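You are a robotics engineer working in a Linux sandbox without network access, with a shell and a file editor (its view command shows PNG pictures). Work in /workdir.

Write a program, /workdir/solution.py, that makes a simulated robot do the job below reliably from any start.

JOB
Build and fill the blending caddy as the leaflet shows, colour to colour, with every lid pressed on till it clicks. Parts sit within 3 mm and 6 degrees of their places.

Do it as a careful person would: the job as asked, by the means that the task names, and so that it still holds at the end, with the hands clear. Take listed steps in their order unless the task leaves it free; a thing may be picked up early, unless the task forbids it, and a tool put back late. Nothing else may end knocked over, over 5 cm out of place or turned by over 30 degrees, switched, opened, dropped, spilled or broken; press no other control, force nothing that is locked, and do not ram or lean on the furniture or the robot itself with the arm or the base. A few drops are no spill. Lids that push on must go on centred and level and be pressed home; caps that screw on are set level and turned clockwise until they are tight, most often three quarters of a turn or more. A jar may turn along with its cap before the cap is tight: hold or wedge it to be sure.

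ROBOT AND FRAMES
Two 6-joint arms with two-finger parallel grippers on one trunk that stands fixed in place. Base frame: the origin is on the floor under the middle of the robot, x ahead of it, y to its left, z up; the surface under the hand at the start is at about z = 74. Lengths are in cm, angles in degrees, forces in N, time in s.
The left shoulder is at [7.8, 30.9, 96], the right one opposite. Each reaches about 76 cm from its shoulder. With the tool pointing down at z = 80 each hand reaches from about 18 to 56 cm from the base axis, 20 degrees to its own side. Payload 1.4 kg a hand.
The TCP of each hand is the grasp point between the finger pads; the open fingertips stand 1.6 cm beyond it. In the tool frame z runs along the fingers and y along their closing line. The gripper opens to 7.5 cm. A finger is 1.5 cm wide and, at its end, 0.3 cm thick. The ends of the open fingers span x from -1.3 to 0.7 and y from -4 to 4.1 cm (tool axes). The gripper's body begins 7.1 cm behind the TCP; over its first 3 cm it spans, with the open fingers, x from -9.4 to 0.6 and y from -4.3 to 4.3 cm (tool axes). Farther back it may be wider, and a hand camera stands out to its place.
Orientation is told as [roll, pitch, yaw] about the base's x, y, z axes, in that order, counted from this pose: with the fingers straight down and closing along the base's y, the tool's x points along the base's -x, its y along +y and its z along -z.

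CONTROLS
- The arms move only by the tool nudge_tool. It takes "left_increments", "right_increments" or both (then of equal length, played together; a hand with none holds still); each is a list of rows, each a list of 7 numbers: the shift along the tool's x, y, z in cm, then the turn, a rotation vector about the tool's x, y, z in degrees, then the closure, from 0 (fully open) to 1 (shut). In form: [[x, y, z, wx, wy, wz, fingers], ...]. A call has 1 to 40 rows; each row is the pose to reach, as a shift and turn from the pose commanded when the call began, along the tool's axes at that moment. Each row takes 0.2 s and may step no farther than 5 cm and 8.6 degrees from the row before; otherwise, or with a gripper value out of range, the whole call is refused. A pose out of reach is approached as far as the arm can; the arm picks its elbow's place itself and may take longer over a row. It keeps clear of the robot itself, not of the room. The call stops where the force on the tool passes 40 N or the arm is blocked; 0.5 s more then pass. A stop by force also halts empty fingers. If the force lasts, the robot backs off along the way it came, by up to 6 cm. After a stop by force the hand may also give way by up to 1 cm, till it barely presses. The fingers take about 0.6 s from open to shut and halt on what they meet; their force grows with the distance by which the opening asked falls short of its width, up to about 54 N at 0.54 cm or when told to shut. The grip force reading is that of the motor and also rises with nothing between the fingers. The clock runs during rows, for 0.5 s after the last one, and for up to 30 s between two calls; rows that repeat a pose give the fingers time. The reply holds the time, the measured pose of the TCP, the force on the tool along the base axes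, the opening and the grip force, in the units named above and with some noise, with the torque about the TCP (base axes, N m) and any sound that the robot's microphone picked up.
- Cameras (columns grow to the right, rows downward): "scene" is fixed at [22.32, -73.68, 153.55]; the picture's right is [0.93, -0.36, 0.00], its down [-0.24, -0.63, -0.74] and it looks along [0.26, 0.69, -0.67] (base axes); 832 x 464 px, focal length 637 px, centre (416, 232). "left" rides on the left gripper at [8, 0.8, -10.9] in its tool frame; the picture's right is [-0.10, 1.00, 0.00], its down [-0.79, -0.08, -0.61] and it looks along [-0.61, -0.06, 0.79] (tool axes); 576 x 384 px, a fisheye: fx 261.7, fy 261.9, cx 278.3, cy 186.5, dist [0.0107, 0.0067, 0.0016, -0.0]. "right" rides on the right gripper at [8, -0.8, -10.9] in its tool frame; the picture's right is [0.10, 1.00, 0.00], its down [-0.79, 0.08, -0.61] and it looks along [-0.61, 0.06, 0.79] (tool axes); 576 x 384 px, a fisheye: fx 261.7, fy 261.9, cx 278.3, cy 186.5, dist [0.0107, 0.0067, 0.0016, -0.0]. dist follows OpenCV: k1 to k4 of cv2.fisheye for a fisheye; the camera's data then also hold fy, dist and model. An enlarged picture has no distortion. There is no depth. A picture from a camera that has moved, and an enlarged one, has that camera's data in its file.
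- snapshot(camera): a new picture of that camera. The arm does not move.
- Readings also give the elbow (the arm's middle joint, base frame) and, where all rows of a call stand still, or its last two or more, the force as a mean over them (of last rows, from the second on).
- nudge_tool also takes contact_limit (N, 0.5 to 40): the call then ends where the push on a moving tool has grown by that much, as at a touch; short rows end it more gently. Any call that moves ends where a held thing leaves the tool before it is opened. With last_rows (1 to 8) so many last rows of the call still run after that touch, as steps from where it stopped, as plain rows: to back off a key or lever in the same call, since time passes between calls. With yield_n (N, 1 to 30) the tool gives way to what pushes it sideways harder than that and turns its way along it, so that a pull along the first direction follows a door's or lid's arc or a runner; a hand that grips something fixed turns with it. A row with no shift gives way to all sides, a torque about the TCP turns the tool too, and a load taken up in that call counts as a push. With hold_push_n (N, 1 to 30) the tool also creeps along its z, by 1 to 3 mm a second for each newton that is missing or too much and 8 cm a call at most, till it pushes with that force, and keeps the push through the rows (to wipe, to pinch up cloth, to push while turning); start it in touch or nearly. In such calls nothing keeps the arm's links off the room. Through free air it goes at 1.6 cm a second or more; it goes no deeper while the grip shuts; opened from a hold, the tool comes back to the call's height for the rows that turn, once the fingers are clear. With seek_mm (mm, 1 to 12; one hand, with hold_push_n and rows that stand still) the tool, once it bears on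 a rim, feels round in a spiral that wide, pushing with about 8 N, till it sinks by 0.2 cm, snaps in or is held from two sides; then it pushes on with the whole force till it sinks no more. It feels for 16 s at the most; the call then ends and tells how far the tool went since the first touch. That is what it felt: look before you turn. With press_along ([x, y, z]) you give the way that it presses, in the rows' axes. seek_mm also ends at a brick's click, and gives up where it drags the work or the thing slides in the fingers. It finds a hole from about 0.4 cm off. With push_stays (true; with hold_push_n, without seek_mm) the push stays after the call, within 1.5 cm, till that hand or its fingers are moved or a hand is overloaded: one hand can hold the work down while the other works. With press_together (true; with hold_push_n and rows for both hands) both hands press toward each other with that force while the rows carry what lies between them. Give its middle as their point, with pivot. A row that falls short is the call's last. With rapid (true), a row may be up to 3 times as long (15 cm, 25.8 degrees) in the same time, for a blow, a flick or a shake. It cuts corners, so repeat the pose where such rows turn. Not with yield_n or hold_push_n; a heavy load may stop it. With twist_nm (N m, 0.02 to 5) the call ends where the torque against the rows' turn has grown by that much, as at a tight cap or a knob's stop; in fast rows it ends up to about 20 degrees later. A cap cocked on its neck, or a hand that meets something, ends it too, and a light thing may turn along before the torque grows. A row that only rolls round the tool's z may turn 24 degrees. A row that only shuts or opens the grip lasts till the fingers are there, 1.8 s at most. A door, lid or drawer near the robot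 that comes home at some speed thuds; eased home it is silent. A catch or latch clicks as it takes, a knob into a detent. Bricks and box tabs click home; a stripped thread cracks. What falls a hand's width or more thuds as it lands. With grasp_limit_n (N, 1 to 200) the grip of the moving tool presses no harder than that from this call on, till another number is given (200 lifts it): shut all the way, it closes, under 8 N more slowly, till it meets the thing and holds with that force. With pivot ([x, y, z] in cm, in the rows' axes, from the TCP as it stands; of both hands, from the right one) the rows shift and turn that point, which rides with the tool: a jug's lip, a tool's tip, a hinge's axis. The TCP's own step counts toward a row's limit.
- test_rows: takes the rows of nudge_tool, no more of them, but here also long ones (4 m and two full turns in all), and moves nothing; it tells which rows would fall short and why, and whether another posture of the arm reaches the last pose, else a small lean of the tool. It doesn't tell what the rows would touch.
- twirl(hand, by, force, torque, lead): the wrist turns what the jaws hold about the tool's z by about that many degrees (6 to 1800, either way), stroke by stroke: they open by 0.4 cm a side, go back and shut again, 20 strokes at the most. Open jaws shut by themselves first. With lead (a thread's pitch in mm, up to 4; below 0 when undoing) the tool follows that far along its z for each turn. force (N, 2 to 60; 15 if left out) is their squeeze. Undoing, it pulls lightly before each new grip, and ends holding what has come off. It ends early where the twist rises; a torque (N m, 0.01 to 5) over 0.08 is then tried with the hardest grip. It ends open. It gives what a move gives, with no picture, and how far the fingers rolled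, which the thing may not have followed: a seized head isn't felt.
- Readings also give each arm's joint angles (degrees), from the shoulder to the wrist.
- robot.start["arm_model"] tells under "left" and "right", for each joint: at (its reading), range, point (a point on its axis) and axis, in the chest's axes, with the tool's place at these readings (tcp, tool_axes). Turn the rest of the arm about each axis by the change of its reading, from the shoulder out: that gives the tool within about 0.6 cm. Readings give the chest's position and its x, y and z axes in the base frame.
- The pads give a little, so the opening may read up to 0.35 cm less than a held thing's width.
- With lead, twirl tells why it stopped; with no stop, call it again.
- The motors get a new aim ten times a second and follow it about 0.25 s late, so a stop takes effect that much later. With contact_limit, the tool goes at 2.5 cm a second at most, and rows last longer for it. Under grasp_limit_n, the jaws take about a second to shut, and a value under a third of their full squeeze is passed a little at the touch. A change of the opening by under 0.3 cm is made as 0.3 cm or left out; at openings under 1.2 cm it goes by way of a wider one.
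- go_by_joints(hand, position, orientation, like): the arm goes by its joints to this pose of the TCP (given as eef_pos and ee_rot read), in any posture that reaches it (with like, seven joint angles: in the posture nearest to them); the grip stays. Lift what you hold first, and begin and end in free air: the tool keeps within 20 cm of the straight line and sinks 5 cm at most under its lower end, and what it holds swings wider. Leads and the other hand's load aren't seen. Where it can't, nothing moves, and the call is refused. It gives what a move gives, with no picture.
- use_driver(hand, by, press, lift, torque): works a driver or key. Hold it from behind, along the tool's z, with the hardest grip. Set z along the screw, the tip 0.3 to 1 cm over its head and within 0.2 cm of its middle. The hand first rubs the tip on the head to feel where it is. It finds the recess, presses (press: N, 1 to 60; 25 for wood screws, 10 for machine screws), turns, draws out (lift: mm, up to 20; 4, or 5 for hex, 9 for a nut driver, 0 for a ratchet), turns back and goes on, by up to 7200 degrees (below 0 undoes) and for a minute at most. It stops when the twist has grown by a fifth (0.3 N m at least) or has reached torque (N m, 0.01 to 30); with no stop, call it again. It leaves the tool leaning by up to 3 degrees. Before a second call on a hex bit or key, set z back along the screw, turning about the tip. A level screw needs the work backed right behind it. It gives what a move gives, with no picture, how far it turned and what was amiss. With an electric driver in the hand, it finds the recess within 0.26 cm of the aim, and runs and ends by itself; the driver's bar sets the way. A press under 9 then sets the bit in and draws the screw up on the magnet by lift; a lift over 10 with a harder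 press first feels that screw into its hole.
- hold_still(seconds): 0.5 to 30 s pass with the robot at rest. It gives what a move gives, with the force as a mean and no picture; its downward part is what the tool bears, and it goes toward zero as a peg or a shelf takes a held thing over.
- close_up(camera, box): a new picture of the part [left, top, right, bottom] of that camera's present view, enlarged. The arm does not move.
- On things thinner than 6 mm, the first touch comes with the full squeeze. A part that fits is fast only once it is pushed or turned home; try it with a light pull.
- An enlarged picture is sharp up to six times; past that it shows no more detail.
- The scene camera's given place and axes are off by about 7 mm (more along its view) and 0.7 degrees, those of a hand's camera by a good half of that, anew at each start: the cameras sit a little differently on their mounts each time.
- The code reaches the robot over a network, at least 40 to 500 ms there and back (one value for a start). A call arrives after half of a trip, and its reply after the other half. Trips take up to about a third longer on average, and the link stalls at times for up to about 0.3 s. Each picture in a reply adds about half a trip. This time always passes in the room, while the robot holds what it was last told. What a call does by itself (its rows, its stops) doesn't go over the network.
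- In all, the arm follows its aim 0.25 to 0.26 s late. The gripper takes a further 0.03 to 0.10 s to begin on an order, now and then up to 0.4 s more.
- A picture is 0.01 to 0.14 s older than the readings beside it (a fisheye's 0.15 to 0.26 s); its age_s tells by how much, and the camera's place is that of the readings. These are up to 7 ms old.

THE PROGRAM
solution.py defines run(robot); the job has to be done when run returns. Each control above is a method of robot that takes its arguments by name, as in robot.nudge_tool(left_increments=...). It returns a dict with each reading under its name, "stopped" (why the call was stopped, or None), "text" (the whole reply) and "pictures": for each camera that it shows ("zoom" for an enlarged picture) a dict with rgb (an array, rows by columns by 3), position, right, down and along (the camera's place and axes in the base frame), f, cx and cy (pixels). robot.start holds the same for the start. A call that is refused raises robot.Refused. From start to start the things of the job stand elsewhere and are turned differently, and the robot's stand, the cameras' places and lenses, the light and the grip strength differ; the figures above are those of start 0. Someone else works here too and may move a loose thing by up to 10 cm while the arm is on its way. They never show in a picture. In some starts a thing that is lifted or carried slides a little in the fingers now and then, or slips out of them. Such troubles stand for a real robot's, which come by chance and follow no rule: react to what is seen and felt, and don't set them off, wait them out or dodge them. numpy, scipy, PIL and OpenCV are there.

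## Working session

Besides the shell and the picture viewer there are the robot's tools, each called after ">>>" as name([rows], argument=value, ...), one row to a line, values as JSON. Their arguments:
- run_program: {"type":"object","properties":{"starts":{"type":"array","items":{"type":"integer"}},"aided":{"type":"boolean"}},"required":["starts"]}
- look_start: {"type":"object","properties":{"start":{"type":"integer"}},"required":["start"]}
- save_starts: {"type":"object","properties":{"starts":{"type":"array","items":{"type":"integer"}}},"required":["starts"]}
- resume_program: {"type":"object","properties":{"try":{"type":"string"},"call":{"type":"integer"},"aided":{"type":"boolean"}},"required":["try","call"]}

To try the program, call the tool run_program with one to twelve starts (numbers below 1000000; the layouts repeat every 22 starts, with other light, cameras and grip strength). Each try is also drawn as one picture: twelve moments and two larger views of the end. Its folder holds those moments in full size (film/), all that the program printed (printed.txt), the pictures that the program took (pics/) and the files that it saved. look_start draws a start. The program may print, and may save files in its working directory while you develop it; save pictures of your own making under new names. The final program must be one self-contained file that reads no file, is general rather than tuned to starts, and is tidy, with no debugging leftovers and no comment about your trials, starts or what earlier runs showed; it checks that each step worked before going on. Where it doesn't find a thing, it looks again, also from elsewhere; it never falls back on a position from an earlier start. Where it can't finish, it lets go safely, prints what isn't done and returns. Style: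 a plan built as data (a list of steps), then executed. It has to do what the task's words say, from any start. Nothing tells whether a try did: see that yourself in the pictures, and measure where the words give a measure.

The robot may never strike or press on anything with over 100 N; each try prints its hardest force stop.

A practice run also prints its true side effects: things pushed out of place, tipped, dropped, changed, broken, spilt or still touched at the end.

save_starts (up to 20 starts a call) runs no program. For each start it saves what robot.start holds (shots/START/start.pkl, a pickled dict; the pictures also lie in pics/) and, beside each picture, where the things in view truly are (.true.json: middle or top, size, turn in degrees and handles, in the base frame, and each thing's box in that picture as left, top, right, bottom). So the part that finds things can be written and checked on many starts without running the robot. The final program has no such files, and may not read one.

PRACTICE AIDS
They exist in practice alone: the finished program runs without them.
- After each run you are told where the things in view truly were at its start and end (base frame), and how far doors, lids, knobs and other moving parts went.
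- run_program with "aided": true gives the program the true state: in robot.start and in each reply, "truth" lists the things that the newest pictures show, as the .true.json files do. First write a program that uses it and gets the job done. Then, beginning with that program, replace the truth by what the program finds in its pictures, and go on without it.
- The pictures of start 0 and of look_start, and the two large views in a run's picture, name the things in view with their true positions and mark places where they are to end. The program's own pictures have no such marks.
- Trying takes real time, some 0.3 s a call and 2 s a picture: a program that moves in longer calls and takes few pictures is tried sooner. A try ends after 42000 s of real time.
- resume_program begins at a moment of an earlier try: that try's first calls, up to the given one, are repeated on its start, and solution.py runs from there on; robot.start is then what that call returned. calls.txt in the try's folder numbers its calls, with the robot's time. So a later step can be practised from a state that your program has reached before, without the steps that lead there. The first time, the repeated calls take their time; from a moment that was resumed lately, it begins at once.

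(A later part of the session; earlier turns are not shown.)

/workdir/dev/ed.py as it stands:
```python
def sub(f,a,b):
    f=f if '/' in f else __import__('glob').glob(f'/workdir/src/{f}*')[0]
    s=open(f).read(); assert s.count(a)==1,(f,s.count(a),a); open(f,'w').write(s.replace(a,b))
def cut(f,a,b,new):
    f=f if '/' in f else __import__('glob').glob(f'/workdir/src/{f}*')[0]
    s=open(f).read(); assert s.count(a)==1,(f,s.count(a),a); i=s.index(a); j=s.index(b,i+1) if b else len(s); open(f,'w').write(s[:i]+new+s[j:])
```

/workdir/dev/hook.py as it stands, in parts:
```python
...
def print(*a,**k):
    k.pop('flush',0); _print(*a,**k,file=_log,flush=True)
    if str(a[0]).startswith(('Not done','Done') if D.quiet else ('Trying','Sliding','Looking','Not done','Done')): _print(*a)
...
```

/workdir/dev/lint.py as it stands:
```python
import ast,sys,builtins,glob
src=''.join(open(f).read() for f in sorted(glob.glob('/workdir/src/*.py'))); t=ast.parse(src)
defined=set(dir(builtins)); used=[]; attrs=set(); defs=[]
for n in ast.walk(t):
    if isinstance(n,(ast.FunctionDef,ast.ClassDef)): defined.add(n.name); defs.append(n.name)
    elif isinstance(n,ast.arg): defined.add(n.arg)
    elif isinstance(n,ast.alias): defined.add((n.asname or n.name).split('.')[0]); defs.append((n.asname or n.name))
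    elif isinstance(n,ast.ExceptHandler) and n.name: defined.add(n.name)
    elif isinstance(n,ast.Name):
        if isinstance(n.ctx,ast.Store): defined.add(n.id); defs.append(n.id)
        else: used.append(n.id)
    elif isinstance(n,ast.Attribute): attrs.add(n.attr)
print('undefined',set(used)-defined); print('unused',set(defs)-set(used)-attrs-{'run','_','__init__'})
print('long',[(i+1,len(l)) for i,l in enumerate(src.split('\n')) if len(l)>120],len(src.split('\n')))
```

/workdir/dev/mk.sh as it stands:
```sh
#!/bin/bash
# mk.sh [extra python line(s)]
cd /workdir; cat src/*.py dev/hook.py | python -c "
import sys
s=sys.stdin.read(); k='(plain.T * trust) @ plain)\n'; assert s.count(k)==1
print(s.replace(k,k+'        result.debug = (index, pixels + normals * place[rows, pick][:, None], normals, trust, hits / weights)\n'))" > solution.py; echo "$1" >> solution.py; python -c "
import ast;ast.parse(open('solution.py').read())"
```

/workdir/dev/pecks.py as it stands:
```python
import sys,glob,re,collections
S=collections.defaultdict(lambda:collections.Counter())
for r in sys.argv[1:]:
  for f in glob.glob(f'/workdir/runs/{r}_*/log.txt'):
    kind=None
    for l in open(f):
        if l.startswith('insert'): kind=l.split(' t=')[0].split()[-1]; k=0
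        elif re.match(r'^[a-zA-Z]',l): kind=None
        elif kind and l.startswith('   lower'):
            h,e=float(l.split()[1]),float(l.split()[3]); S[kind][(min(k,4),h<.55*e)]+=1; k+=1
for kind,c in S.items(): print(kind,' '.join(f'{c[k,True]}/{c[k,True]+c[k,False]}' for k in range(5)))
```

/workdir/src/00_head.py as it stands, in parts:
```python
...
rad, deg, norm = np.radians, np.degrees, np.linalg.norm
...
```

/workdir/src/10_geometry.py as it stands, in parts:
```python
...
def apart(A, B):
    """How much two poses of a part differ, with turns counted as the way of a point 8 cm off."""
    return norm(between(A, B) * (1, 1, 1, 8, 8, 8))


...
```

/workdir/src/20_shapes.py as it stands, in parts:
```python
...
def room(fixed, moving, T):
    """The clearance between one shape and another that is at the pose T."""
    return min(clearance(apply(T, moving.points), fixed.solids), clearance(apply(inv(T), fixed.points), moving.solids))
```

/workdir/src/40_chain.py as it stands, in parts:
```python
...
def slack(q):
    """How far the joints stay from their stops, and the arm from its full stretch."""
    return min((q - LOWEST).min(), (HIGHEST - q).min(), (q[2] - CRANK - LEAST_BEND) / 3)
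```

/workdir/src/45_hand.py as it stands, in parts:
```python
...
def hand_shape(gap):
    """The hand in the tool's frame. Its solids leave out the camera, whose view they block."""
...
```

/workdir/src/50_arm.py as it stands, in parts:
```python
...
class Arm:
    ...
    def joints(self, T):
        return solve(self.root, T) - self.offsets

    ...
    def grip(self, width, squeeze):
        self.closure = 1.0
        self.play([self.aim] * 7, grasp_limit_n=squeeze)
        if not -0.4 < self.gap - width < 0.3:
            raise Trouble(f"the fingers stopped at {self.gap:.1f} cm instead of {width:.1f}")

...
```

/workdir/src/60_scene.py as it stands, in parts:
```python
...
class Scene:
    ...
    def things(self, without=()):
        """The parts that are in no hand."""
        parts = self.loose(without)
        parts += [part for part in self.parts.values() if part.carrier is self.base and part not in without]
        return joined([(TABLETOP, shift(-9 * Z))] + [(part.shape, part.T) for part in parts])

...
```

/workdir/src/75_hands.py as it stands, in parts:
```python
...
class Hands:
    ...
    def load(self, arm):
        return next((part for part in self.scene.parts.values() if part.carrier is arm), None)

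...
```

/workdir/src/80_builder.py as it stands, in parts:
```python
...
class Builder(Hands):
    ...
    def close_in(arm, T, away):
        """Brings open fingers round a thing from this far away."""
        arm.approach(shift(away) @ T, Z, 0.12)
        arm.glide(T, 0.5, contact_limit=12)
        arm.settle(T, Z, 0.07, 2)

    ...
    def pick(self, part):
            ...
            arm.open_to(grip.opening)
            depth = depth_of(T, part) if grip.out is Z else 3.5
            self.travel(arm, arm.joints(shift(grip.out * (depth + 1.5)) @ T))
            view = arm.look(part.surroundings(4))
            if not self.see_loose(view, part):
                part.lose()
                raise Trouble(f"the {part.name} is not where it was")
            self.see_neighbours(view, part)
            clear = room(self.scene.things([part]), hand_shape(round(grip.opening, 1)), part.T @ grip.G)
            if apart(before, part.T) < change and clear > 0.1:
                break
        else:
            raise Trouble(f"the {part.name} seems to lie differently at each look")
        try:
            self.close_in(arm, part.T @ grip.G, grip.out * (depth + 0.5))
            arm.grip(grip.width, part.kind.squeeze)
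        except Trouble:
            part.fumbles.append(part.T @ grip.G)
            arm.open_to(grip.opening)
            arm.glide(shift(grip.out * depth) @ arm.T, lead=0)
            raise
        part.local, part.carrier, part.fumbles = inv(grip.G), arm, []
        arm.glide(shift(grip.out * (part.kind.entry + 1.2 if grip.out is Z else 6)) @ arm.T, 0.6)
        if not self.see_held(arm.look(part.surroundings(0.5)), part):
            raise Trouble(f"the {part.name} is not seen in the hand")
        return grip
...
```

```bash
cd /workdir/dev; cat > e7.py <<'E'
from ed import *
sub('80','''            clear = room(self.scene.things([part]), hand_shape(round(grip.opening, 1)), part.T @ grip.G)
            if apart(before, part.T) < change and clear > 0.1:
''','''            T = part.T @ grip.G
            clear = room(self.scene.things([part]), hand_shape(round(grip.opening, 1)), T)
            if apart(before, part.T) < change and clear > 0.1 and slack(arm.joints(T)) > rad(2):
''')
sub('80','self.close_in(arm, part.T @ grip.G, grip.out * (depth + 0.5))','self.close_in(arm, T, grip.out * (depth + 0.5))')
sub('80','part.fumbles.append(part.T @ grip.G)','part.fumbles.append(T)')
E
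python e7.py; python lint.py; cd ..; dev/mk.sh "D.quiet=False"; df -h /workdir | tail -1
```

```text
undefined set()
unused set()
long [] 2136
/dev/vda        252G  4.7G   77G   6% /
```

>>> run_program(starts=[88,90,92,93,94,96,97,98,99,100,101,102], aided=true)

```text
start 88: the program ran to its end; ended at 1429 s after 743 calls; force stops 0; side effects: none; picture: runs/047_start88/film.png
truly, at the start (base frame, cm): caddy base middle [52.0, 0.7, 75.0], turned -89.0 degrees; pink ink cube middle [50.4, 25.3, 75.9], turned 83.0 degrees; pink mini blender middle [56.5, -30.9, 80.0], turned -90.0 degrees; orange ink cube middle [41.2, 36.4, 75.9], turned 30.0 degrees; orange mini blender middle [56.5, -17.1, 80.0], turned -90.0 degrees; yellow ink cube middle [56.1, 32.3, 75.9], turned -114.0 degrees; yellow mini blender middle [56.5, -35.5, 80.0], turned -90.0 degrees; teal ink cube middle [37.5, 21.4, 75.9], turned -100.0 degrees; teal mini blender middle [56.5, -21.7, 80.0], turned -90.0 degrees; purple ink cube middle [47.5, 37.3, 75.9], turned 176.0 degrees; purple mini blender middle [56.5, -26.3, 80.0], turned -90.0 degrees; wooden upright middle [47.5, -20.3, 79.3], turned -90.0 degrees; wooden upright middle [47.5, -32.3, 79.3], turned -90.0 degrees; tool rail middle [39.2, -26.3, 76.2], turned -90.0 degrees; pink lid middle [52.8, 17.7, 75.4], turned 115.0 degrees; orange lid middle [43.3, 20.4, 75.4], turned 145.0 degrees
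truly, at the end (base frame, cm): caddy base middle [34.0, 1.8, 75.0], turned -87.0 degrees; pink ink cube middle [30.7, 9.9, 76.4], turned 93.0 degrees; pink mini blender middle [36.9, 10.4, 81.8], turned -13.0 degrees; orange ink cube middle [30.9, 5.8, 76.4], turned 3.0 degrees; orange mini blender middle [37.3, 6.3, 81.8], turned -54.0 degrees; yellow ink cube middle [31.2, 1.6, 76.4], turned -88.0 degrees; yellow mini blender middle [37.4, 1.9, 81.8], turned -43.0 degrees; teal ink cube middle [31.3, -2.6, 76.4], turned -177.0 degrees; teal mini blender middle [37.6, -2.2, 81.8], turned -50.0 degrees; purple ink cube middle [31.5, -6.8, 76.4], turned 93.0 degrees; purple mini blender middle [37.7, -6.4, 81.8], turned -73.0 degrees; wooden upright middle [37.9, -9.3, 79.1], turned -87.0 degrees; wooden upright middle [36.8, 13.1, 79.1], turned -87.0 degrees; tool rail middle [37.4, 2.0, 82.8], turned -87.0 degrees; pink lid middle [30.7, 9.9, 77.4], turned 93.0 degrees; orange lid middle [30.9, 5.8, 77.4], turned 93.0 degrees
Done: the caddy is built and filled.

start 90: the program ran to its end; ended at 1592 s after 837 calls; force stops 0; side effects: none; picture: runs/047_start90/film.png
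truly, at the start (base frame, cm): caddy base middle [51.7, 4.9, 75.0], turned -158.0 degrees; pink ink cube middle [35.0, 21.9, 75.5], turned -57.0 degrees; pink mini blender middle [57.5, -27.4, 80.0], turned -96.0 degrees; orange ink cube middle [50.6, 44.6, 75.9], turned -141.0 degrees; orange mini blender middle [59.0, -13.7, 80.0], turned -96.0 degrees; yellow ink cube middle [55.9, 34.1, 75.9], turned -177.0 degrees; yellow mini blender middle [57.0, -32.0, 80.0], turned -96.0 degrees; teal ink cube middle [43.1, 47.0, 75.9], turned -129.0 degrees; teal mini blender middle [58.5, -18.3, 80.0], turned -96.0 degrees; purple ink cube middle [45.0, 36.5, 75.9], turned 147.0 degrees; purple mini blender middle [58.0, -22.8, 80.0], turned -96.0 degrees; wooden upright middle [49.7, -15.9, 79.3], turned -96.0 degrees; wooden upright middle [48.4, -27.8, 79.3], turned -96.0 degrees; tool rail middle [40.8, -21.0, 76.2], turned -96.0 degrees; pink lid middle [56.0, 26.3, 75.4], turned -95.0 degrees; orange lid middle [43.5, 25.4, 75.4], turned -59.0 degrees
truly, at the end (base frame, cm): caddy base middle [38.8, 1.0, 75.0], turned -176.0 degrees; pink ink cube middle [47.0, 4.4, 76.4], turned -176.0 degrees; pink mini blender middle [47.5, -1.6, 81.8], turned -82.0 degrees; orange ink cube middle [42.7, 4.1, 76.4], turned -176.0 degrees; orange mini blender middle [43.2, -1.9, 81.8], turned -90.0 degrees; yellow ink cube middle [38.6, 3.9, 76.4], turned -177.0 degrees; yellow mini blender middle [39.1, -2.1, 81.8], turned -75.0 degrees; teal ink cube middle [34.5, 3.6, 76.4], turned 93.0 degrees; teal mini blender middle [34.8, -2.3, 81.8], turned -90.0 degrees; purple ink cube middle [30.2, 3.4, 76.4], turned 94.0 degrees; purple mini blender middle [30.6, -2.6, 81.8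], turned -90.0 degrees; wooden upright middle [50.2, -1.5, 79.1], turned -176.0 degrees; wooden upright middle [27.8, -2.9, 79.1], turned 4.0 degrees; tool rail middle [39.0, -2.2, 82.8], turned -176.0 degrees; pink lid middle [47.0, 4.4, 77.4], turned -86.0 degrees; orange lid middle [42.7, 4.1, 77.4], turned -86.0 degrees
Trying to press the pink lid on: the pink lid is not where it was.
Trying to stand the first upright in its slot: stopped in row 7 (right hand): the held thing left the tool; the commanded pose is now the measured one.
Done: the caddy is built and filled.

start 92: the program ran to its end; ended at 1584 s after 852 calls; force stops 0; side effects: none; picture: runs/047_start92/film.png
truly, at the start (base frame, cm): caddy base middle [49.6, -3.8, 75.0], turned -97.0 degrees; pink ink cube middle [51.5, 36.9, 75.9], turned -68.0 degrees; pink mini blender middle [57.3, -43.5, 80.0], turned -97.0 degrees; orange ink cube middle [38.5, 29.6, 75.9], turned -10.0 degrees; orange mini blender middle [59.1, -29.8, 80.0], turned -97.0 degrees; yellow ink cube middle [41.9, 15.4, 75.9], turned -113.0 degrees; yellow mini blender middle [56.7, -48.1, 80.0], turned -97.0 degrees; teal ink cube middle [44.5, 35.4, 75.9], turned -163.0 degrees; teal mini blender middle [58.5, -34.4, 80.0], turned -97.0 degrees; purple ink cube middle [34.5, 23.9, 75.5], turned 18.0 degrees; purple mini blender middle [57.9, -39.0, 80.0], turned -97.0 degrees; wooden upright middle [49.7, -31.9, 79.3], turned -97.0 degrees; wooden upright middle [48.2, -43.8, 79.3], turned -97.0 degrees; tool rail middle [40.7, -36.7, 76.2], turned -97.0 degrees; pink lid middle [54.1, 15.1, 75.4], turned -130.0 degrees; orange lid middle [37.0, 38.0, 75.1], turned 106.0 degrees
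truly, at the end (base frame, cm): caddy base middle [32.4, -4.2, 75.0], turned -91.0 degrees; pink ink cube middle [29.8, 4.3, 76.4], turned -91.0 degrees; pink mini blender middle [36.1, 4.3, 81.8], turned -38.0 degrees; orange ink cube middle [29.7, 0.1, 76.4], turned -91.0 degrees; orange mini blender middle [36.0, 0.1, 81.8], turned -61.0 degrees; yellow ink cube middle [29.5, -4.1, 76.4], turned 179.0 degrees; yellow mini blender middle [35.7, -4.3, 81.8], turned -44.0 degrees; teal ink cube middle [29.4, -8.4, 76.4], turned 89.0 degrees; teal mini blender middle [35.7, -8.4, 81.8], turned -74.0 degrees; purple ink cube middle [29.3, -12.6, 76.4], turned -1.0 degrees; purple mini blender middle [35.6, -12.6, 81.8], turned -76.0 degrees; wooden upright middle [36.0, 7.0, 79.1], turned -91.0 degrees; wooden upright middle [35.5, -15.4, 79.1], turned -91.0 degrees; tool rail middle [35.8, -4.2, 82.8], turned 89.0 degrees; pink lid middle [29.8, 4.3, 77.4], turned -91.0 degrees; orange lid middle [29.7, 0.1, 77.4], turned -2.0 degrees
Done: the caddy is built and filled.

start 93: the program ran to its end; ended at 1659 s after 863 calls; force stops 0; side effects: none; picture: runs/047_start93/film.png
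truly, at the start (base frame, cm): caddy base middle [39.7, 11.2, 75.0], turned -86.0 degrees; pink ink cube middle [31.9, 32.1, 75.9], turned -50.0 degrees; pink mini blender middle [45.8, -28.2, 80.0], turned -105.0 degrees; orange ink cube middle [26.3, 43.6, 75.9], turned 69.0 degrees; orange mini blender middle [49.4, -14.9, 80.0], turned -105.0 degrees; yellow ink cube middle [39.6, 35.1, 75.9], turned 71.0 degrees; yellow mini blender middle [44.6, -32.7, 80.0], turned -105.0 degrees; teal ink cube middle [36.6, 51.5, 75.9], turned 101.0 degrees; teal mini blender middle [48.2, -19.3, 80.0], turned -105.0 degrees; purple ink cube middle [35.6, 40.8, 75.9], turned 63.0 degrees; purple mini blender middle [47.0, -23.8, 80.0], turned -105.0 degrees; wooden upright middle [39.9, -15.6, 79.3], turned -105.0 degrees; wooden upright middle [36.8, -27.2, 79.3], turned -105.0 degrees; tool rail middle [30.3, -19.2, 76.2], turned -105.0 degrees; pink lid middle [50.3, 31.6, 75.4], turned -147.0 degrees; orange lid middle [42.5, 27.9, 75.4], turned 84.0 degrees
truly, at the end (base frame, cm): caddy base middle [29.6, 7.9, 75.0], turned -87.0 degrees; pink ink cube middle [26.3, 16.3, 76.4], turned -87.0 degrees; pink mini blender middle [32.6, 16.7, 81.8], turned -32.0 degrees; orange ink cube middle [26.5, 12.0, 76.4], turned 93.0 degrees; orange mini blender middle [32.6, 12.5, 81.8], turned -48.0 degrees; yellow ink cube middle [26.6, 7.8, 76.4], turned 2.0 degrees; yellow mini blender middle [32.9, 8.1, 81.8], turned -62.0 degrees; teal ink cube middle [26.8, 3.6, 76.4], turned 2.0 degrees; teal mini blender middle [33.0, 3.9, 81.8], turned -79.0 degrees; purple ink cube middle [27.0, -0.6, 76.4], turned -87.0 degrees; purple mini blender middle [33.2, -0.4, 81.8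], turned -79.0 degrees; wooden upright middle [32.4, 19.3, 79.1], turned -87.0 degrees; wooden upright middle [33.4, -3.1, 79.1], turned -87.0 degrees; tool rail middle [32.9, 8.2, 82.8], turned -87.0 degrees; pink lid middle [26.3, 16.3, 77.4], turned 92.0 degrees; orange lid middle [26.5, 12.0, 77.4], turned 2.0 degrees
Trying to press the yellow lid on: the yellow cube does not show in its pocket.
Done: the caddy is built and filled.

start 94: the program ran to its end; ended at 1540 s after 822 calls; force stops 0; side effects: none; picture: runs/047_start94/film.png
truly, at the start (base frame, cm): caddy base middle [48.7, 11.6, 75.0], turned -90.0 degrees; pink ink cube middle [43.0, 37.3, 75.9], turned -86.0 degrees; pink mini blender middle [51.5, -20.9, 80.0], turned -90.0 degrees; orange ink cube middle [30.1, 49.5, 75.7], turned 121.0 degrees; orange mini blender middle [51.5, -7.1, 80.0], turned -90.0 degrees; yellow ink cube middle [42.0, 31.7, 75.9], turned -83.0 degrees; yellow mini blender middle [51.5, -25.5, 80.0], turned -90.0 degrees; teal ink cube middle [55.9, 35.6, 75.7], turned 45.0 degrees; teal mini blender middle [51.5, -11.7, 80.0], turned -90.0 degrees; purple ink cube middle [40.4, 44.7, 75.9], turned -110.0 degrees; purple mini blender middle [51.5, -16.3, 80.0], turned -90.0 degrees; wooden upright middle [42.5, -10.3, 79.3], turned -90.0 degrees; wooden upright middle [42.5, -22.3, 79.3], turned -90.0 degrees; tool rail middle [34.2, -16.3, 76.2], turned -90.0 degrees; pink lid middle [53.8, 28.9, 75.4], turned 137.0 degrees; orange lid middle [31.5, 27.4, 75.1], turned 166.0 degrees
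truly, at the end (base frame, cm): caddy base middle [29.1, 10.7, 75.0], turned -83.0 degrees; pink ink cube middle [25.2, 18.7, 76.4], turned -83.0 degrees; pink mini blender middle [31.5, 19.7, 81.8], turned -24.0 degrees; orange ink cube middle [25.7, 14.6, 76.4], turned 97.0 degrees; orange mini blender middle [31.9, 15.5, 81.8], turned -63.0 degrees; yellow ink cube middle [26.2, 10.3, 76.4], turned -173.0 degrees; yellow mini blender middle [32.4, 11.1, 81.8], turned -33.0 degrees; teal ink cube middle [26.7, 6.1, 76.4], turned -83.0 degrees; teal mini blender middle [32.9, 7.0, 81.8], turned -55.0 degrees; purple ink cube middle [27.2, 2.0, 76.4], turned -173.0 degrees; purple mini blender middle [33.3, 2.8, 81.8], turned -61.0 degrees; wooden upright middle [31.0, 22.2, 79.1], turned -83.0 degrees; wooden upright middle [33.7, 0.0, 79.1], turned -83.0 degrees; tool rail middle [32.4, 11.2, 82.8], turned -83.0 degrees; pink lid middle [25.2, 18.7, 77.4], turned -173.0 degrees; orange lid middle [25.7, 14.6, 77.4], turned 7.0 degrees
Done: the caddy is built and filled.

start 96: the program ran to its end; ended at 1831 s after 848 calls; force stops 0; side effects: none; picture: runs/047_start96/film.png
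truly, at the start (base frame, cm): caddy base middle [39.8, -1.9, 75.0], turned -164.0 degrees; pink ink cube middle [34.7, 43.4, 75.7], turned -24.0 degrees; pink mini blender middle [45.8, -36.7, 80.0], turned -105.0 degrees; orange ink cube middle [26.9, 38.7, 75.9], turned -66.0 degrees; orange mini blender middle [49.4, -23.3, 80.0], turned -105.0 degrees; yellow ink cube middle [39.8, 40.5, 75.9], turned 89.0 degrees; yellow mini blender middle [44.6, -41.1, 80.0], turned -105.0 degrees; teal ink cube middle [29.9, 21.1, 75.9], turned -96.0 degrees; teal mini blender middle [48.2, -27.8, 80.0], turned -105.0 degrees; purple ink cube middle [28.6, 29.5, 75.9], turned 149.0 degrees; purple mini blender middle [47.0, -32.2, 80.0], turned -105.0 degrees; wooden upright middle [39.9, -24.1, 79.3], turned -105.0 degrees; wooden upright middle [36.7, -35.7, 79.3], turned -105.0 degrees; tool rail middle [30.3, -27.7, 76.2], turned -105.0 degrees; pink lid middle [47.1, 22.0, 75.4], turned -128.0 degrees; orange lid middle [39.4, 18.1, 75.4], turned 4.0 degrees
truly, at the end (base frame, cm): caddy base middle [35.7, -3.8, 75.0], turned -160.0 degrees; pink ink cube middle [42.8, 1.7, 76.4], turned -160.0 degrees; pink mini blender middle [44.9, -4.0, 81.8], turned -48.0 degrees; orange ink cube middle [38.7, 0.3, 76.4], turned -70.0 degrees; orange mini blender middle [40.9, -5.4, 81.8], turned -56.0 degrees; yellow ink cube middle [34.8, -1.1, 76.4], turned 20.0 degrees; yellow mini blender middle [36.9, -6.9, 81.8], turned -39.0 degrees; teal ink cube middle [30.9, -2.5, 76.4], turned 19.0 degrees; teal mini blender middle [33.0, -8.3, 81.8], turned -72.0 degrees; purple ink cube middle [26.8, -3.9, 76.4], turned 19.0 degrees; purple mini blender middle [29.1, -9.8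, 81.8], turned -73.0 degrees; wooden upright middle [47.4, -3.1, 79.1], turned -160.0 degrees; wooden upright middle [26.3, -10.7, 79.1], turned 20.0 degrees; tool rail middle [36.9, -6.9, 82.8], turned -160.0 degrees; pink lid middle [42.8, 1.7, 77.4], turned 110.0 degrees; orange lid middle [38.7, 0.3, 77.4], turned -71.0 degrees
Trying to set the teal ink cube in its pocket: stopped in row 18 (left hand): the held thing left the tool; the commanded pose is now the measured one.
Done: the caddy is built and filled.

start 97: the program ran to its end; ended at 1717 s after 866 calls; force stops 0; side effects: none; picture: runs/047_start97/film.png
truly, at the start (base frame, cm): caddy base middle [50.9, -1.8, 75.0], turned -165.0 degrees; pink ink cube middle [45.4, 17.3, 75.9], turned 2.0 degrees; pink mini blender middle [54.9, -44.1, 80.0], turned -109.0 degrees; orange ink cube middle [43.8, 33.2, 75.9], turned -23.0 degrees; orange mini blender middle [59.3, -31.0, 80.0], turned -109.0 degrees; yellow ink cube middle [60.2, 23.0, 75.5], turned -93.0 degrees; yellow mini blender middle [53.4, -48.4, 80.0], turned -109.0 degrees; teal ink cube middle [38.6, 16.0, 75.9], turned -95.0 degrees; teal mini blender middle [57.9, -35.3, 80.0], turned -109.0 degrees; purple ink cube middle [54.3, 26.4, 75.9], turned 82.0 degrees; purple mini blender middle [56.4, -39.7, 80.0], turned -109.0 degrees; wooden upright middle [49.8, -31.1, 79.3], turned -109.0 degrees; wooden upright middle [45.9, -42.5, 79.3], turned -109.0 degrees; tool rail middle [40.0, -34.1, 76.2], turned -109.0 degrees; pink lid middle [53.7, 12.9, 75.4], turned 172.0 degrees; orange lid middle [59.7, 29.9, 75.2], turned -91.0 degrees
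truly, at the end (base frame, cm): caddy base middle [38.6, -0.9, 75.0], turned -179.0 degrees; pink ink cube middle [47.0, 2.1, 76.4], turned 1.0 degrees; pink mini blender middle [47.3, -4.0, 81.8], turned -33.0 degrees; orange ink cube middle [42.8, 2.0, 76.4], turned 1.0 degrees; orange mini blender middle [43.0, -4.0, 81.8], turned -63.0 degrees; yellow ink cube middle [38.5, 1.9, 76.4], turned -89.0 degrees; yellow mini blender middle [38.8, -4.0, 81.8], turned -32.0 degrees; teal ink cube middle [34.4, 1.9, 76.4], turned -88.0 degrees; teal mini blender middle [34.5, -4.2, 81.8], turned -54.0 degrees; purple ink cube middle [30.1, 1.8, 76.4], turned -88.0 degrees; purple mini blender middle [30.3, -4.3, 81.8], turned -55.0 degrees; wooden upright middle [49.9, -4.0, 79.1], turned -179.0 degrees; wooden upright middle [27.5, -4.5, 79.1], turned 1.0 degrees; tool rail middle [38.8, -4.2, 82.8], turned -179.0 degrees; pink lid middle [47.0, 2.1, 77.4], turned -179.0 degrees; orange lid middle [42.8, 2.0, 77.4], turned -89.0 degrees
Done: the caddy is built and filled.

start 98: the program ran to its end; ended at 1558 s after 819 calls; force stops 0; side effects: none; picture: runs/047_start98/film.png
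truly, at the start (base frame, cm): caddy base middle [49.1, 1.7, 75.0], turned -102.0 degrees; pink ink cube middle [47.9, 24.6, 75.9], turned -100.0 degrees; pink mini blender middle [51.5, -30.9, 80.0], turned -90.0 degrees; orange ink cube middle [43.5, 39.1, 75.9], turned 94.0 degrees; orange mini blender middle [51.5, -17.1, 80.0], turned -90.0 degrees; yellow ink cube middle [53.7, 33.7, 75.9], turned -89.0 degrees; yellow mini blender middle [51.5, -35.5, 80.0], turned -90.0 degrees; teal ink cube middle [40.7, 21.4, 75.9], turned 101.0 degrees; teal mini blender middle [51.5, -21.7, 80.0], turned -90.0 degrees; purple ink cube middle [30.1, 35.2, 75.0], turned -87.0 degrees; purple mini blender middle [51.5, -26.3, 80.0], turned -90.0 degrees; wooden upright middle [42.5, -20.3, 79.3], turned -90.0 degrees; wooden upright middle [42.5, -32.3, 79.3], turned -90.0 degrees; tool rail middle [34.2, -26.3, 76.2], turned -90.0 degrees; pink lid middle [55.6, 19.7, 75.4], turned 126.0 degrees; orange lid middle [36.8, 26.7, 75.4], turned 173.0 degrees
truly, at the end (base frame, cm): caddy base middle [31.1, 1.0, 75.0], turned -84.0 degrees; pink ink cube middle [27.4, 9.1, 76.4], turned -174.0 degrees; pink mini blender middle [33.5, 9.9, 81.8], turned -25.0 degrees; orange ink cube middle [27.8, 4.9, 76.4], turned 6.0 degrees; orange mini blender middle [34.0, 5.8, 81.8], turned -55.0 degrees; yellow ink cube middle [28.1, 0.8, 76.4], turned -174.0 degrees; yellow mini blender middle [34.3, 1.5, 81.8], turned -30.0 degrees; teal ink cube middle [28.6, -3.4, 76.4], turned 6.0 degrees; teal mini blender middle [34.8, -2.6, 81.8], turned -87.0 degrees; purple ink cube middle [29.1, -7.7, 76.4], turned -174.0 degrees; purple mini blender middle [35.2, -6.8, 81.8], turned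 -70.0 degrees; wooden upright middle [35.6, -9.7, 79.1], turned -84.0 degrees; wooden upright middle [33.2, 12.5, 79.1], turned -84.0 degrees; tool rail middle [34.4, 1.5, 82.8], turned -84.0 degrees; pink lid middle [27.4, 9.1, 77.4], turned 6.0 degrees; orange lid middle [27.8, 4.9, 77.4], turned 97.0 degrees
Done: the caddy is built and filled.

start 99: the program ran to its end; ended at 1771 s after 891 calls; force stops 0; side effects: none; picture: runs/047_start99/film.png
truly, at the start (base frame, cm): caddy base middle [49.7, 11.6, 75.0], turned -82.0 degrees; pink ink cube middle [43.0, 37.3, 75.9], turned -86.0 degrees; pink mini blender middle [52.2, -25.4, 80.0], turned -96.0 degrees; orange ink cube middle [31.3, 44.7, 75.9], turned 79.0 degrees; orange mini blender middle [53.5, -11.6, 80.0], turned -96.0 degrees; yellow ink cube middle [54.1, 39.2, 75.9], turned -117.0 degrees; yellow mini blender middle [51.7, -29.9, 80.0], turned -96.0 degrees; teal ink cube middle [35.7, 30.3, 75.9], turned -46.0 degrees; teal mini blender middle [53.1, -16.2, 80.0], turned -96.0 degrees; purple ink cube middle [36.5, 43.4, 75.9], turned 166.0 degrees; purple mini blender middle [52.6, -20.8, 80.0], turned -96.0 degrees; wooden upright middle [44.2, -13.9, 79.3], turned -96.0 degrees; wooden upright middle [43.1, -25.9, 79.3], turned -96.0 degrees; tool rail middle [35.4, -19.1, 76.2], turned -96.0 degrees; pink lid middle [33.8, 36.5, 75.4], turned 126.0 degrees; orange lid middle [30.3, 51.8, 75.2], turned -128.0 degrees
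truly, at the end (base frame, cm): caddy base middle [31.1, 7.6, 75.0], turned -83.0 degrees; pink ink cube middle [27.1, 15.5, 76.4], turned -83.0 degrees; pink mini blender middle [33.5, 16.5, 81.8], turned -42.0 degrees; orange ink cube middle [27.8, 11.3, 76.4], turned 7.0 degrees; orange mini blender middle [33.9, 12.2, 81.8], turned -58.0 degrees; yellow ink cube middle [28.3, 7.2, 76.4], turned -172.0 degrees; yellow mini blender middle [34.5, 8.2, 81.8], turned -48.0 degrees; teal ink cube middle [28.8, 3.1, 76.4], turned -83.0 degrees; teal mini blender middle [34.9, 4.0, 81.8], turned -88.0 degrees; purple ink cube middle [29.3, -1.2, 76.4], turned 97.0 degrees; purple mini blender middle [35.5, -0.1, 81.8], turned -80.0 degrees; wooden upright middle [33.0, 19.1, 79.1], turned -83.0 degrees; wooden upright middle [35.9, -3.1, 79.1], turned -83.0 degrees; tool rail middle [34.4, 8.1, 82.8], turned -83.0 degrees; pink lid middle [27.1, 15.5, 77.4], turned -173.0 degrees; orange lid middle [27.8, 11.3, 77.4], turned 97.0 degrees
Trying to press the pink lid on: the fingers stopped at 0.0 cm instead of 3.3.
Trying to press the pink lid on: the pink lid is not where it was.
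Done: the caddy is built and filled.

start 100: the program ran to its end; ended at 1621 s after 889 calls; force stops 0; side effects: none; picture: runs/047_start100/film.png
truly, at the start (base frame, cm): caddy base middle [45.7, -6.8, 75.0], turned 174.0 degrees; pink ink cube middle [44.6, 35.5, 75.9], turned -75.0 degrees; pink mini blender middle [51.1, -41.0, 80.0], turned -104.0 degrees; orange ink cube middle [32.5, 29.5, 75.9], turned 146.0 degrees; orange mini blender middle [54.5, -27.6, 80.0], turned -104.0 degrees; yellow ink cube middle [55.9, 28.9, 75.9], turned 0.0 degrees; yellow mini blender middle [50.0, -45.4, 80.0], turned -104.0 degrees; teal ink cube middle [31.7, 12.0, 75.6], turned -42.0 degrees; teal mini blender middle [53.4, -32.1, 80.0], turned -104.0 degrees; purple ink cube middle [39.6, 28.5, 75.9], turned -70.0 degrees; purple mini blender middle [52.2, -36.5, 80.0], turned -104.0 degrees; wooden upright middle [45.0, -28.5, 79.3], turned -104.0 degrees; wooden upright middle [42.0, -40.1, 79.3], turned -104.0 degrees; tool rail middle [35.5, -32.3, 76.2], turned -104.0 degrees; pink lid middle [53.2, 13.7, 75.4], turned -65.0 degrees; orange lid middle [44.9, 15.8, 75.4], turned -85.0 degrees
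truly, at the end (base frame, cm): caddy base middle [36.8, -4.4, 75.0], turned -169.0 degrees; pink ink cube middle [44.4, 0.1, 76.4], turned -79.0 degrees; pink mini blender middle [45.9, -6.0, 81.8], turned -54.0 degrees; orange ink cube middle [40.4, -0.8, 76.4], turned 101.0 degrees; orange mini blender middle [41.7, -6.9, 81.8], turned -84.0 degrees; yellow ink cube middle [36.2, -1.5, 76.4], turned -79.0 degrees; yellow mini blender middle [37.6, -7.7, 81.8], turned -47.0 degrees; teal ink cube middle [32.1, -2.4, 76.4], turned -79.0 degrees; teal mini blender middle [33.4, -8.4, 81.8], turned -69.0 degrees; purple ink cube middle [27.9, -3.2, 76.4], turned -169.0 degrees; purple mini blender middle [29.3, -9.2, 81.8], turned -63.0 degrees; wooden upright middle [26.5, -9.8, 79.1], turned 11.0 degrees; wooden upright middle [48.4, -5.4, 79.1], turned -169.0 degrees; tool rail middle [37.5, -7.6, 82.8], turned -169.0 degrees; pink lid middle [44.4, 0.1, 77.4], turned -169.0 degrees; orange lid middle [40.4, -0.8, 77.4], turned -79.0 degrees
Done: the caddy is built and filled.

start 101: the program ran to its end; ended at 1545 s after 777 calls; force stops 0; side effects: none; picture: runs/047_start101/film.png
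truly, at the start (base frame, cm): caddy base middle [37.4, 7.6, 75.0], turned 6.0 degrees; pink ink cube middle [37.4, 35.2, 75.9], turned 105.0 degrees; pink mini blender middle [47.3, -22.3, 80.0], turned -95.0 degrees; orange ink cube middle [23.9, 47.1, 75.6], turned 143.0 degrees; orange mini blender middle [48.5, -8.6, 80.0], turned -95.0 degrees; yellow ink cube middle [31.8, 50.4, 75.9], turned -111.0 degrees; yellow mini blender middle [46.9, -26.9, 80.0], turned -95.0 degrees; teal ink cube middle [25.9, 29.1, 75.9], turned 21.0 degrees; teal mini blender middle [48.1, -13.2, 80.0], turned -95.0 degrees; purple ink cube middle [37.3, 47.5, 75.9], turned 174.0 degrees; purple mini blender middle [47.7, -17.7, 80.0], turned -95.0 degrees; wooden upright middle [39.3, -10.9, 79.3], turned -95.0 degrees; wooden upright middle [38.2, -22.9, 79.3], turned -95.0 degrees; tool rail middle [30.5, -16.2, 76.2], turned -95.0 degrees; pink lid middle [46.3, 42.0, 75.4], turned -119.0 degrees; orange lid middle [40.0, 52.5, 75.3], turned -16.0 degrees
truly, at the end (base frame, cm): caddy base middle [35.6, 5.0, 75.0], turned -6.0 degrees; pink ink cube middle [27.0, 3.0, 76.4], turned -7.0 degrees; pink mini blender middle [27.7, 9.3, 81.8], turned -35.0 degrees; orange ink cube middle [31.2, 2.6, 76.4], turned -6.0 degrees; orange mini blender middle [31.9, 8.9, 81.8], turned -57.0 degrees; yellow ink cube middle [35.2, 2.1, 76.4], turned 174.0 degrees; yellow mini blender middle [36.1, 8.5, 81.8], turned -62.0 degrees; teal ink cube middle [39.5, 1.7, 76.4], turned -6.0 degrees; teal mini blender middle [40.3, 8.1, 81.8], turned -49.0 degrees; purple ink cube middle [43.7, 1.2, 76.4], turned 174.0 degrees; purple mini blender middle [44.3, 7.6, 81.8], turned -78.0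 degrees; wooden upright middle [47.1, 7.2, 79.1], turned -6.0 degrees; wooden upright middle [24.8, 9.5, 79.1], turned -6.0 degrees; tool rail middle [36.0, 8.4, 82.8], turned 174.0 degrees; pink lid middle [27.0, 3.0, 77.4], turned 83.0 degrees; orange lid middle [31.2, 2.6, 77.4], turned -96.0 degrees
Done: the caddy is built and filled.

start 102: the program ran to its end; ended at 1746 s after 800 calls; force stops 0; side effects: none; picture: runs/047_start102/film.png
truly, at the start (base frame, cm): caddy base middle [44.3, 12.6, 75.0], turned -88.0 degrees; pink ink cube middle [43.0, 37.3, 75.9], turned -86.0 degrees; pink mini blender middle [49.2, -26.5, 80.0], turned -109.0 degrees; orange ink cube middle [28.5, 42.7, 75.0], turned 134.0 degrees; orange mini blender middle [53.6, -13.4, 80.0], turned -109.0 degrees; yellow ink cube middle [50.0, 37.1, 75.9], turned 23.0 degrees; yellow mini blender middle [47.7, -30.8, 80.0], turned -109.0 degrees; teal ink cube middle [37.1, 32.0, 75.9], turned 118.0 degrees; teal mini blender middle [52.2, -17.7, 80.0], turned -109.0 degrees; purple ink cube middle [36.3, 43.1, 75.9], turned 59.0 degrees; purple mini blender middle [50.7, -22.1, 80.0], turned -109.0 degrees; wooden upright middle [44.1, -13.5, 79.3], turned -109.0 degrees; wooden upright middle [40.2, -24.9, 79.3], turned -109.0 degrees; tool rail middle [34.3, -16.6, 76.2], turned -109.0 degrees; pink lid middle [48.6, 29.0, 75.4], turned 19.0 degrees; orange lid middle [43.0, 31.3, 75.4], turned -87.0 degrees
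truly, at the end (base frame, cm): caddy base middle [28.4, 10.1, 75.0], turned -90.0 degrees; pink ink cube middle [25.6, 18.6, 76.4], turned -90.0 degrees; pink mini blender middle [31.9, 18.7, 81.8], turned -40.0 degrees; orange ink cube middle [25.5, 14.4, 76.4], turned 180.0 degrees; orange mini blender middle [31.8, 14.3, 81.8], turned -69.0 degrees; yellow ink cube middle [25.6, 10.1, 76.4], turned 0.0 degrees; yellow mini blender middle [31.7, 10.3, 81.8], turned -38.0 degrees; teal ink cube middle [25.5, 5.9, 76.4], turned 0.0 degrees; teal mini blender middle [31.6, 6.0, 81.8], turned -78.0 degrees; purple ink cube middle [25.6, 1.7, 76.4], turned -90.0 degrees; purple mini blender middle [31.7, 1.7, 81.8], turned -63.0 degrees; wooden upright middle [31.7, -1.0, 79.1], turned -90.0 degrees; wooden upright middle [31.8, 21.4, 79.1], turned -90.0 degrees; tool rail middle [31.8, 10.2, 82.8], turned -90.0 degrees; pink lid middle [25.6, 18.6, 77.4], turned 0.0 degrees; orange lid middle [25.5, 14.4, 77.4], turned -90.0 degrees
Trying to stand the second upright in its slot: stopped in row 8 (right hand): the held thing left the tool; the commanded pose is now the measured one.
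Done: the caddy is built and filled.
```

```bash
cd /workdir; grep -n -B6 -A14 "does not show" runs/047_start93/log.txt | cut -c1-170; echo; grep -n -B4 -A9 "fingers stopped" runs/047_start99/log.txt | cut -c1-170; cd dev; python pecks.py 047; cat > knocks.py <<'E'
"""Lists things that moved between views although they were not the part being handled."""
from lib import *
import sys,re
for d in sorted(glob.glob(f'/workdir/runs/{sys.argv[1]}_*')):
    cur={}; name=''
    for l in open(d+'/log.txt'):
        m=re.match(r'^(pick|insert|press|search|lay_down|review|drag|draw_out|look_over) (.*?) ?t=',l)
        if m: name=m.group(2) or m.group(1)
        m=re.match(r'^\s+v(\d+) ',l)
        if m: cur.setdefault(int(m.group(1)),name)
    prev={}; handled={}; out=[]
    for f in sorted(glob.glob(d+'/v*.pkl')):
        n=int(f[-7:-4]); r=pickle.load(open(f,'rb')); w=cur.get(n,'').split()
        me='' if not w else 'caddy base' if w[0]=='drag' else 'tool rail' if w[0]=='rail' else '' if len(w)<2 else w[0]+' '+{'cube':'ink cube','lid':'lid','blender':'mini blender'}.get(w[1],'')
        handled[me]=n
        for t in r['truth'] or []:
            k=t['name']
            if 'upright' in k: continue
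            s=np.r_[t['centre'],t['tilt']/20]
            if k in prev and norm(s-prev[k][0])>0.35 and handled.get(k,-1)<prev[k][1]: out.append(f"v{prev[k][1]}-{n}({cur.get(n,'')}) {k} {(s-prev[k][0]).round(1)}")
            prev[k]=(s,n)
    print(d[-3:],' | '.join(out[:7]),len(out))
E
python knocks.py 047
```

```text
145-    v73 held 1.00/170 [-0.4 -0.4 0.4|-0.1 1.5 0.5]
146-insert yellow lid t=686 real=853 cpu=90
147-    v74 caddy 0.92/399 [-1.4 -1.0 1.1|0.2 0.2 -0.1]
148-    v75 held 0.99/168 [-0.2 -0.3 -0.8|-0.0 0.1 -0.2]
149-    v75 caddy 0.97/115 [-0.0 0.1 0.3|-0.0 -0.1 0.0]
150-   line [-2.2 0.5 25.2|0.0 0.2 -0.3] 
151:Trying to press the yellow lid on: the yellow cube does not show in its pocket.
152-lay_down yellow lid t=703 real=872 cpu=91
153-    v76 held 0.99/169 [0.1 -0.3 0.3|0.3 -0.1 0.2]
154-   lower 0.01 of 0.00 [-0.1 -1.2 0.1|-0.4 0.2 0.4] F [ 3.3 -0.3  4.9]
155-review yellow cube t=729 real=899 cpu=93
156-    v77 caddy 0.90/428 [0.7 -0.7 -1.3|0.3 -0.1 -0.4]
157-    v78 caddy 0.87/303 [-0.1 -0.1 0.2|-0.0 0.1 -0.0]
158-   v78 seated 0.99/165 [-0.2 -0.4 -0.6|-0.2 0.4 -0.0]  TRUE [-0.57 -1.01 -0.5 ] yaw 0 tilt 0
159-pick yellow lid t=736 real=905 cpu=95
160-   grip set 1.7 cpu 5.2 left pitch -5 width 3.3 open 4.2 cost 1.5 at [42.    6.   73.97] tilt 0
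161-    v79 loose 1.00/190 [-1.0 -0.3 0.7|0.3 0.1 0.7]
162-    v80 held 1.00/164 [3.1 -0.2 -1.4|0.4 0.1 0.1]
163-insert yellow lid t=761 real=928 cpu=100
164-    v81 caddy 0.84/281 [0.0 1.5 0.1|-0.3 -0.2 0.0]
165-    v82 held 0.96/160 [0.6 0.3 0.1|-0.0 -0.0 -0.0]

83-   v45 seated 0.99/183 [-0.3 -0.5 -0.2|0.5 -0.4 0.2]  TRUE [ 1.15  0.41 -0.5 ] yaw 1 tilt 0
84-pick pink lid t=444 real=604 cpu=51
85-   grip set 0.5 cpu 1.8 left pitch 0 width 3.3 open 4.7 cost 0.7 at [33.11 36.52 74.95] tilt 0
86-    v46 loose 1.00/190 [-1.4 1.4 0.4|0.3 0.6 0.2]
87:Trying to press the pink lid on: the fingers stopped at 0.0 cm instead of 3.3.
88-pick pink lid t=475 real=623 cpu=53
89-   grip set 0.5 cpu 2.7 left pitch 1 width 3.3 open 4.7 cost 3.0 at [32.97 36.66 74.99] tilt 1
90-    v47 recognise pink lid 0.00/0 at [0.   0.   0.55] tilt 0 cpu 0.1 TRUE [43.5, 36.4, 75.4] tilt 0
91-    v47 loose 0.00/0 [0.0 0.0 0.0|0.0 0.0 0.0]
92-Trying to press the pink lid on: the pink lid is not where it was.
93-search pink lid t=489 real=636 cpu=56
94-    v48 recognise pink lid 0.98/187 at [43.41 36.11 74.66] tilt 9 cpu 4.3 TRUE [43.5, 36.4, 75.4] tilt 0
95-pick pink lid t=493 real=645 cpu=62
96-   grip set 1.6 cpu 10.2 left pitch -19 width 3.3 open 4.2 cost 3.2 at [43.48 36.16 74.11] tilt 9
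cube 49/60 10/11 0/1 0/1 1/1
lid 60/60 0/0 0/0 0/0 0/0
upright 10/24 10/14 1/4 2/3 1/2
rail 11/12 2/3 0/1 0/1 1/1
blender 60/60 0/0 0/0 0/0 0/0
100  0
101  0
102  0
t88  0
t90  0
t92  0
t93  0
t94  0
t96  0
t97  0
t98  0
t99  0
```

```bash
cd /workdir; ls; ls bak | tail -20; ls runs | tail -5; cat dev/final.sh; grep -n "def check_cube" -A45 src/80_builder*
```

```text
bak
dev
pics
runs
shots
solution.py
src
start0
solution_021.py
solution_026.py
solution_030.py
src_020
src_022
src_024
src_026
src_030
src_036
src_042
src_046
047_start94
047_start96
047_start97
047_start98
047_start99
#!/bin/bash
cd /workdir; cat src/*.py > solution.py; python -c "import ast;ast.parse(open('solution.py').read())"; md5sum solution.py; wc -l solution.py
159:    def check_cube(self, view, cube):
160-        """Has a cube seen to again if it does not show in its pocket, unless that has only just been done."""
161-        if cube is not self.inspected and not self.shows_seated(view, cube):
162-            cube.fast = False
163-            raise Trouble(f"the {cube.name} does not show in its pocket")
164-
165-    def insert(self, part):
166-        """Lines a held part up with its seat and lowers it; where it meets a rim, lifts it and lines it up anew."""
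167-        arm, entry, seat = part.carrier, part.kind.entry, self.setting(part).T
168-
169-        def above(height, aside=(0, 0, 0)):
170-            return raised(self.base.T @ shift(aside) @ seat, height) @ inv(part.local)
171-
172-        self.travel(arm, arm.joints(above(entry + 1.8)))
173-        self.see_whole_caddy(arm)
174-        view = self.line_up(part, seat)
175-        if part.kind is LID and not part.clicked:
176-            self.check_cube(view, self.scene.parts[part.support])
177-        arm.heard = ""
178-        for peck in range(8):
179-            arm.approach(above(entry + 0.45), part.local[:3, 3], 0.1, lead=1 if peck == 0 else 0)
180-            self.line_up(part, seat)
181-            aside = rot(Z * 2.4 * peck) @ X * 0.05 * (peck > 2)
182-            arm.approach(above(entry + 0.2, aside), part.local[:3, 3], 0.04, tries=5)
183-            if self.lower(arm, above(0, aside), entry, 4.5 + 0.5 * peck) < part.kind.home:
184-                break
185-        else:
186-            raise Trouble(f"the {part.name} does not go in")
187-        self.check_hold(arm)
188-        self.let_go(part, self.base.T @ seat, self.base)
189-        part.clicked |= part.kind is LID and "snap" in arm.heard
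190-        self.inspect(arm, part)
191-
192-    @staticmethod
193-    def lower(arm, T, entry, force):
194-        """Lowers the tool towards T until something bears it; gives the height above T at which that is."""
195-        rest, before = arm.force[2], math.inf
196-        for _ in range(24):
197-            height, push = between(T, arm.T)[2], arm.force[2] - rest
198-            if push > force and (before - height < 0.1 or push > 2 * force) or height < -0.8:
199-                break
200-            step = 0.2 if height > entry - 0.4 else np.clip(0.5 * height, 0.2, 0.8)
201-            arm.glide(raised(T, height - step), 0.4, 3)
202-            before = height
203-        return height
204-
```

```bash
cd /workdir; grep -n "def shows_seated" -B2 -A45 src/75_hands*
```

```text
228-                    other.put(found.T)
229-
230:    def shows_seated(self, view, part):
231-        """Whether what is to be seen of a part on the caddy lies where it should."""
232-        held = [solid for load in map(self.load, self.arms) if load for solid in placed(load.shape.solids, load.T)]
233-        found = fit(view, part.shape, part.T, spread(0.08, 0.08, 1, 1), self.scene.blockers([part]) + held)
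234-        return found.good(0.6, 10)
235-
236-    def see_seated(self, view, part):
237-        """Fits a part that has been set on the caddy; gives the fit and how far it is from its seat."""
238-        self.see_caddy(view, False, [part])
239-        solids, seat = self.scene.blockers([part]), self.base.T @ self.scene.seat_of(part)
240-        steps = hinged(np.eye(3), part.T[:3, 3] - part.middle)
241-        found = fit(view, part.shape, part.T, steps @ spread(0.12, 0.15, 1.5, 1.5), solids, glare=0.2)
242-        if not found.good(0.85):
243-            loose = fit(view, part.shape, part.T, steps @ spread(0.3, 0.4, 6, 4), solids, glare=0.2)
244-            found = loose if loose.share > found.share + 0.1 else found
245-        found.T = nearest_turn(part.kind, found.T, seat)
246-        return found, between(seat, found.T) * (1, 1, 1, 1, 1, part.kind is not BLENDER)
247-
248-
```

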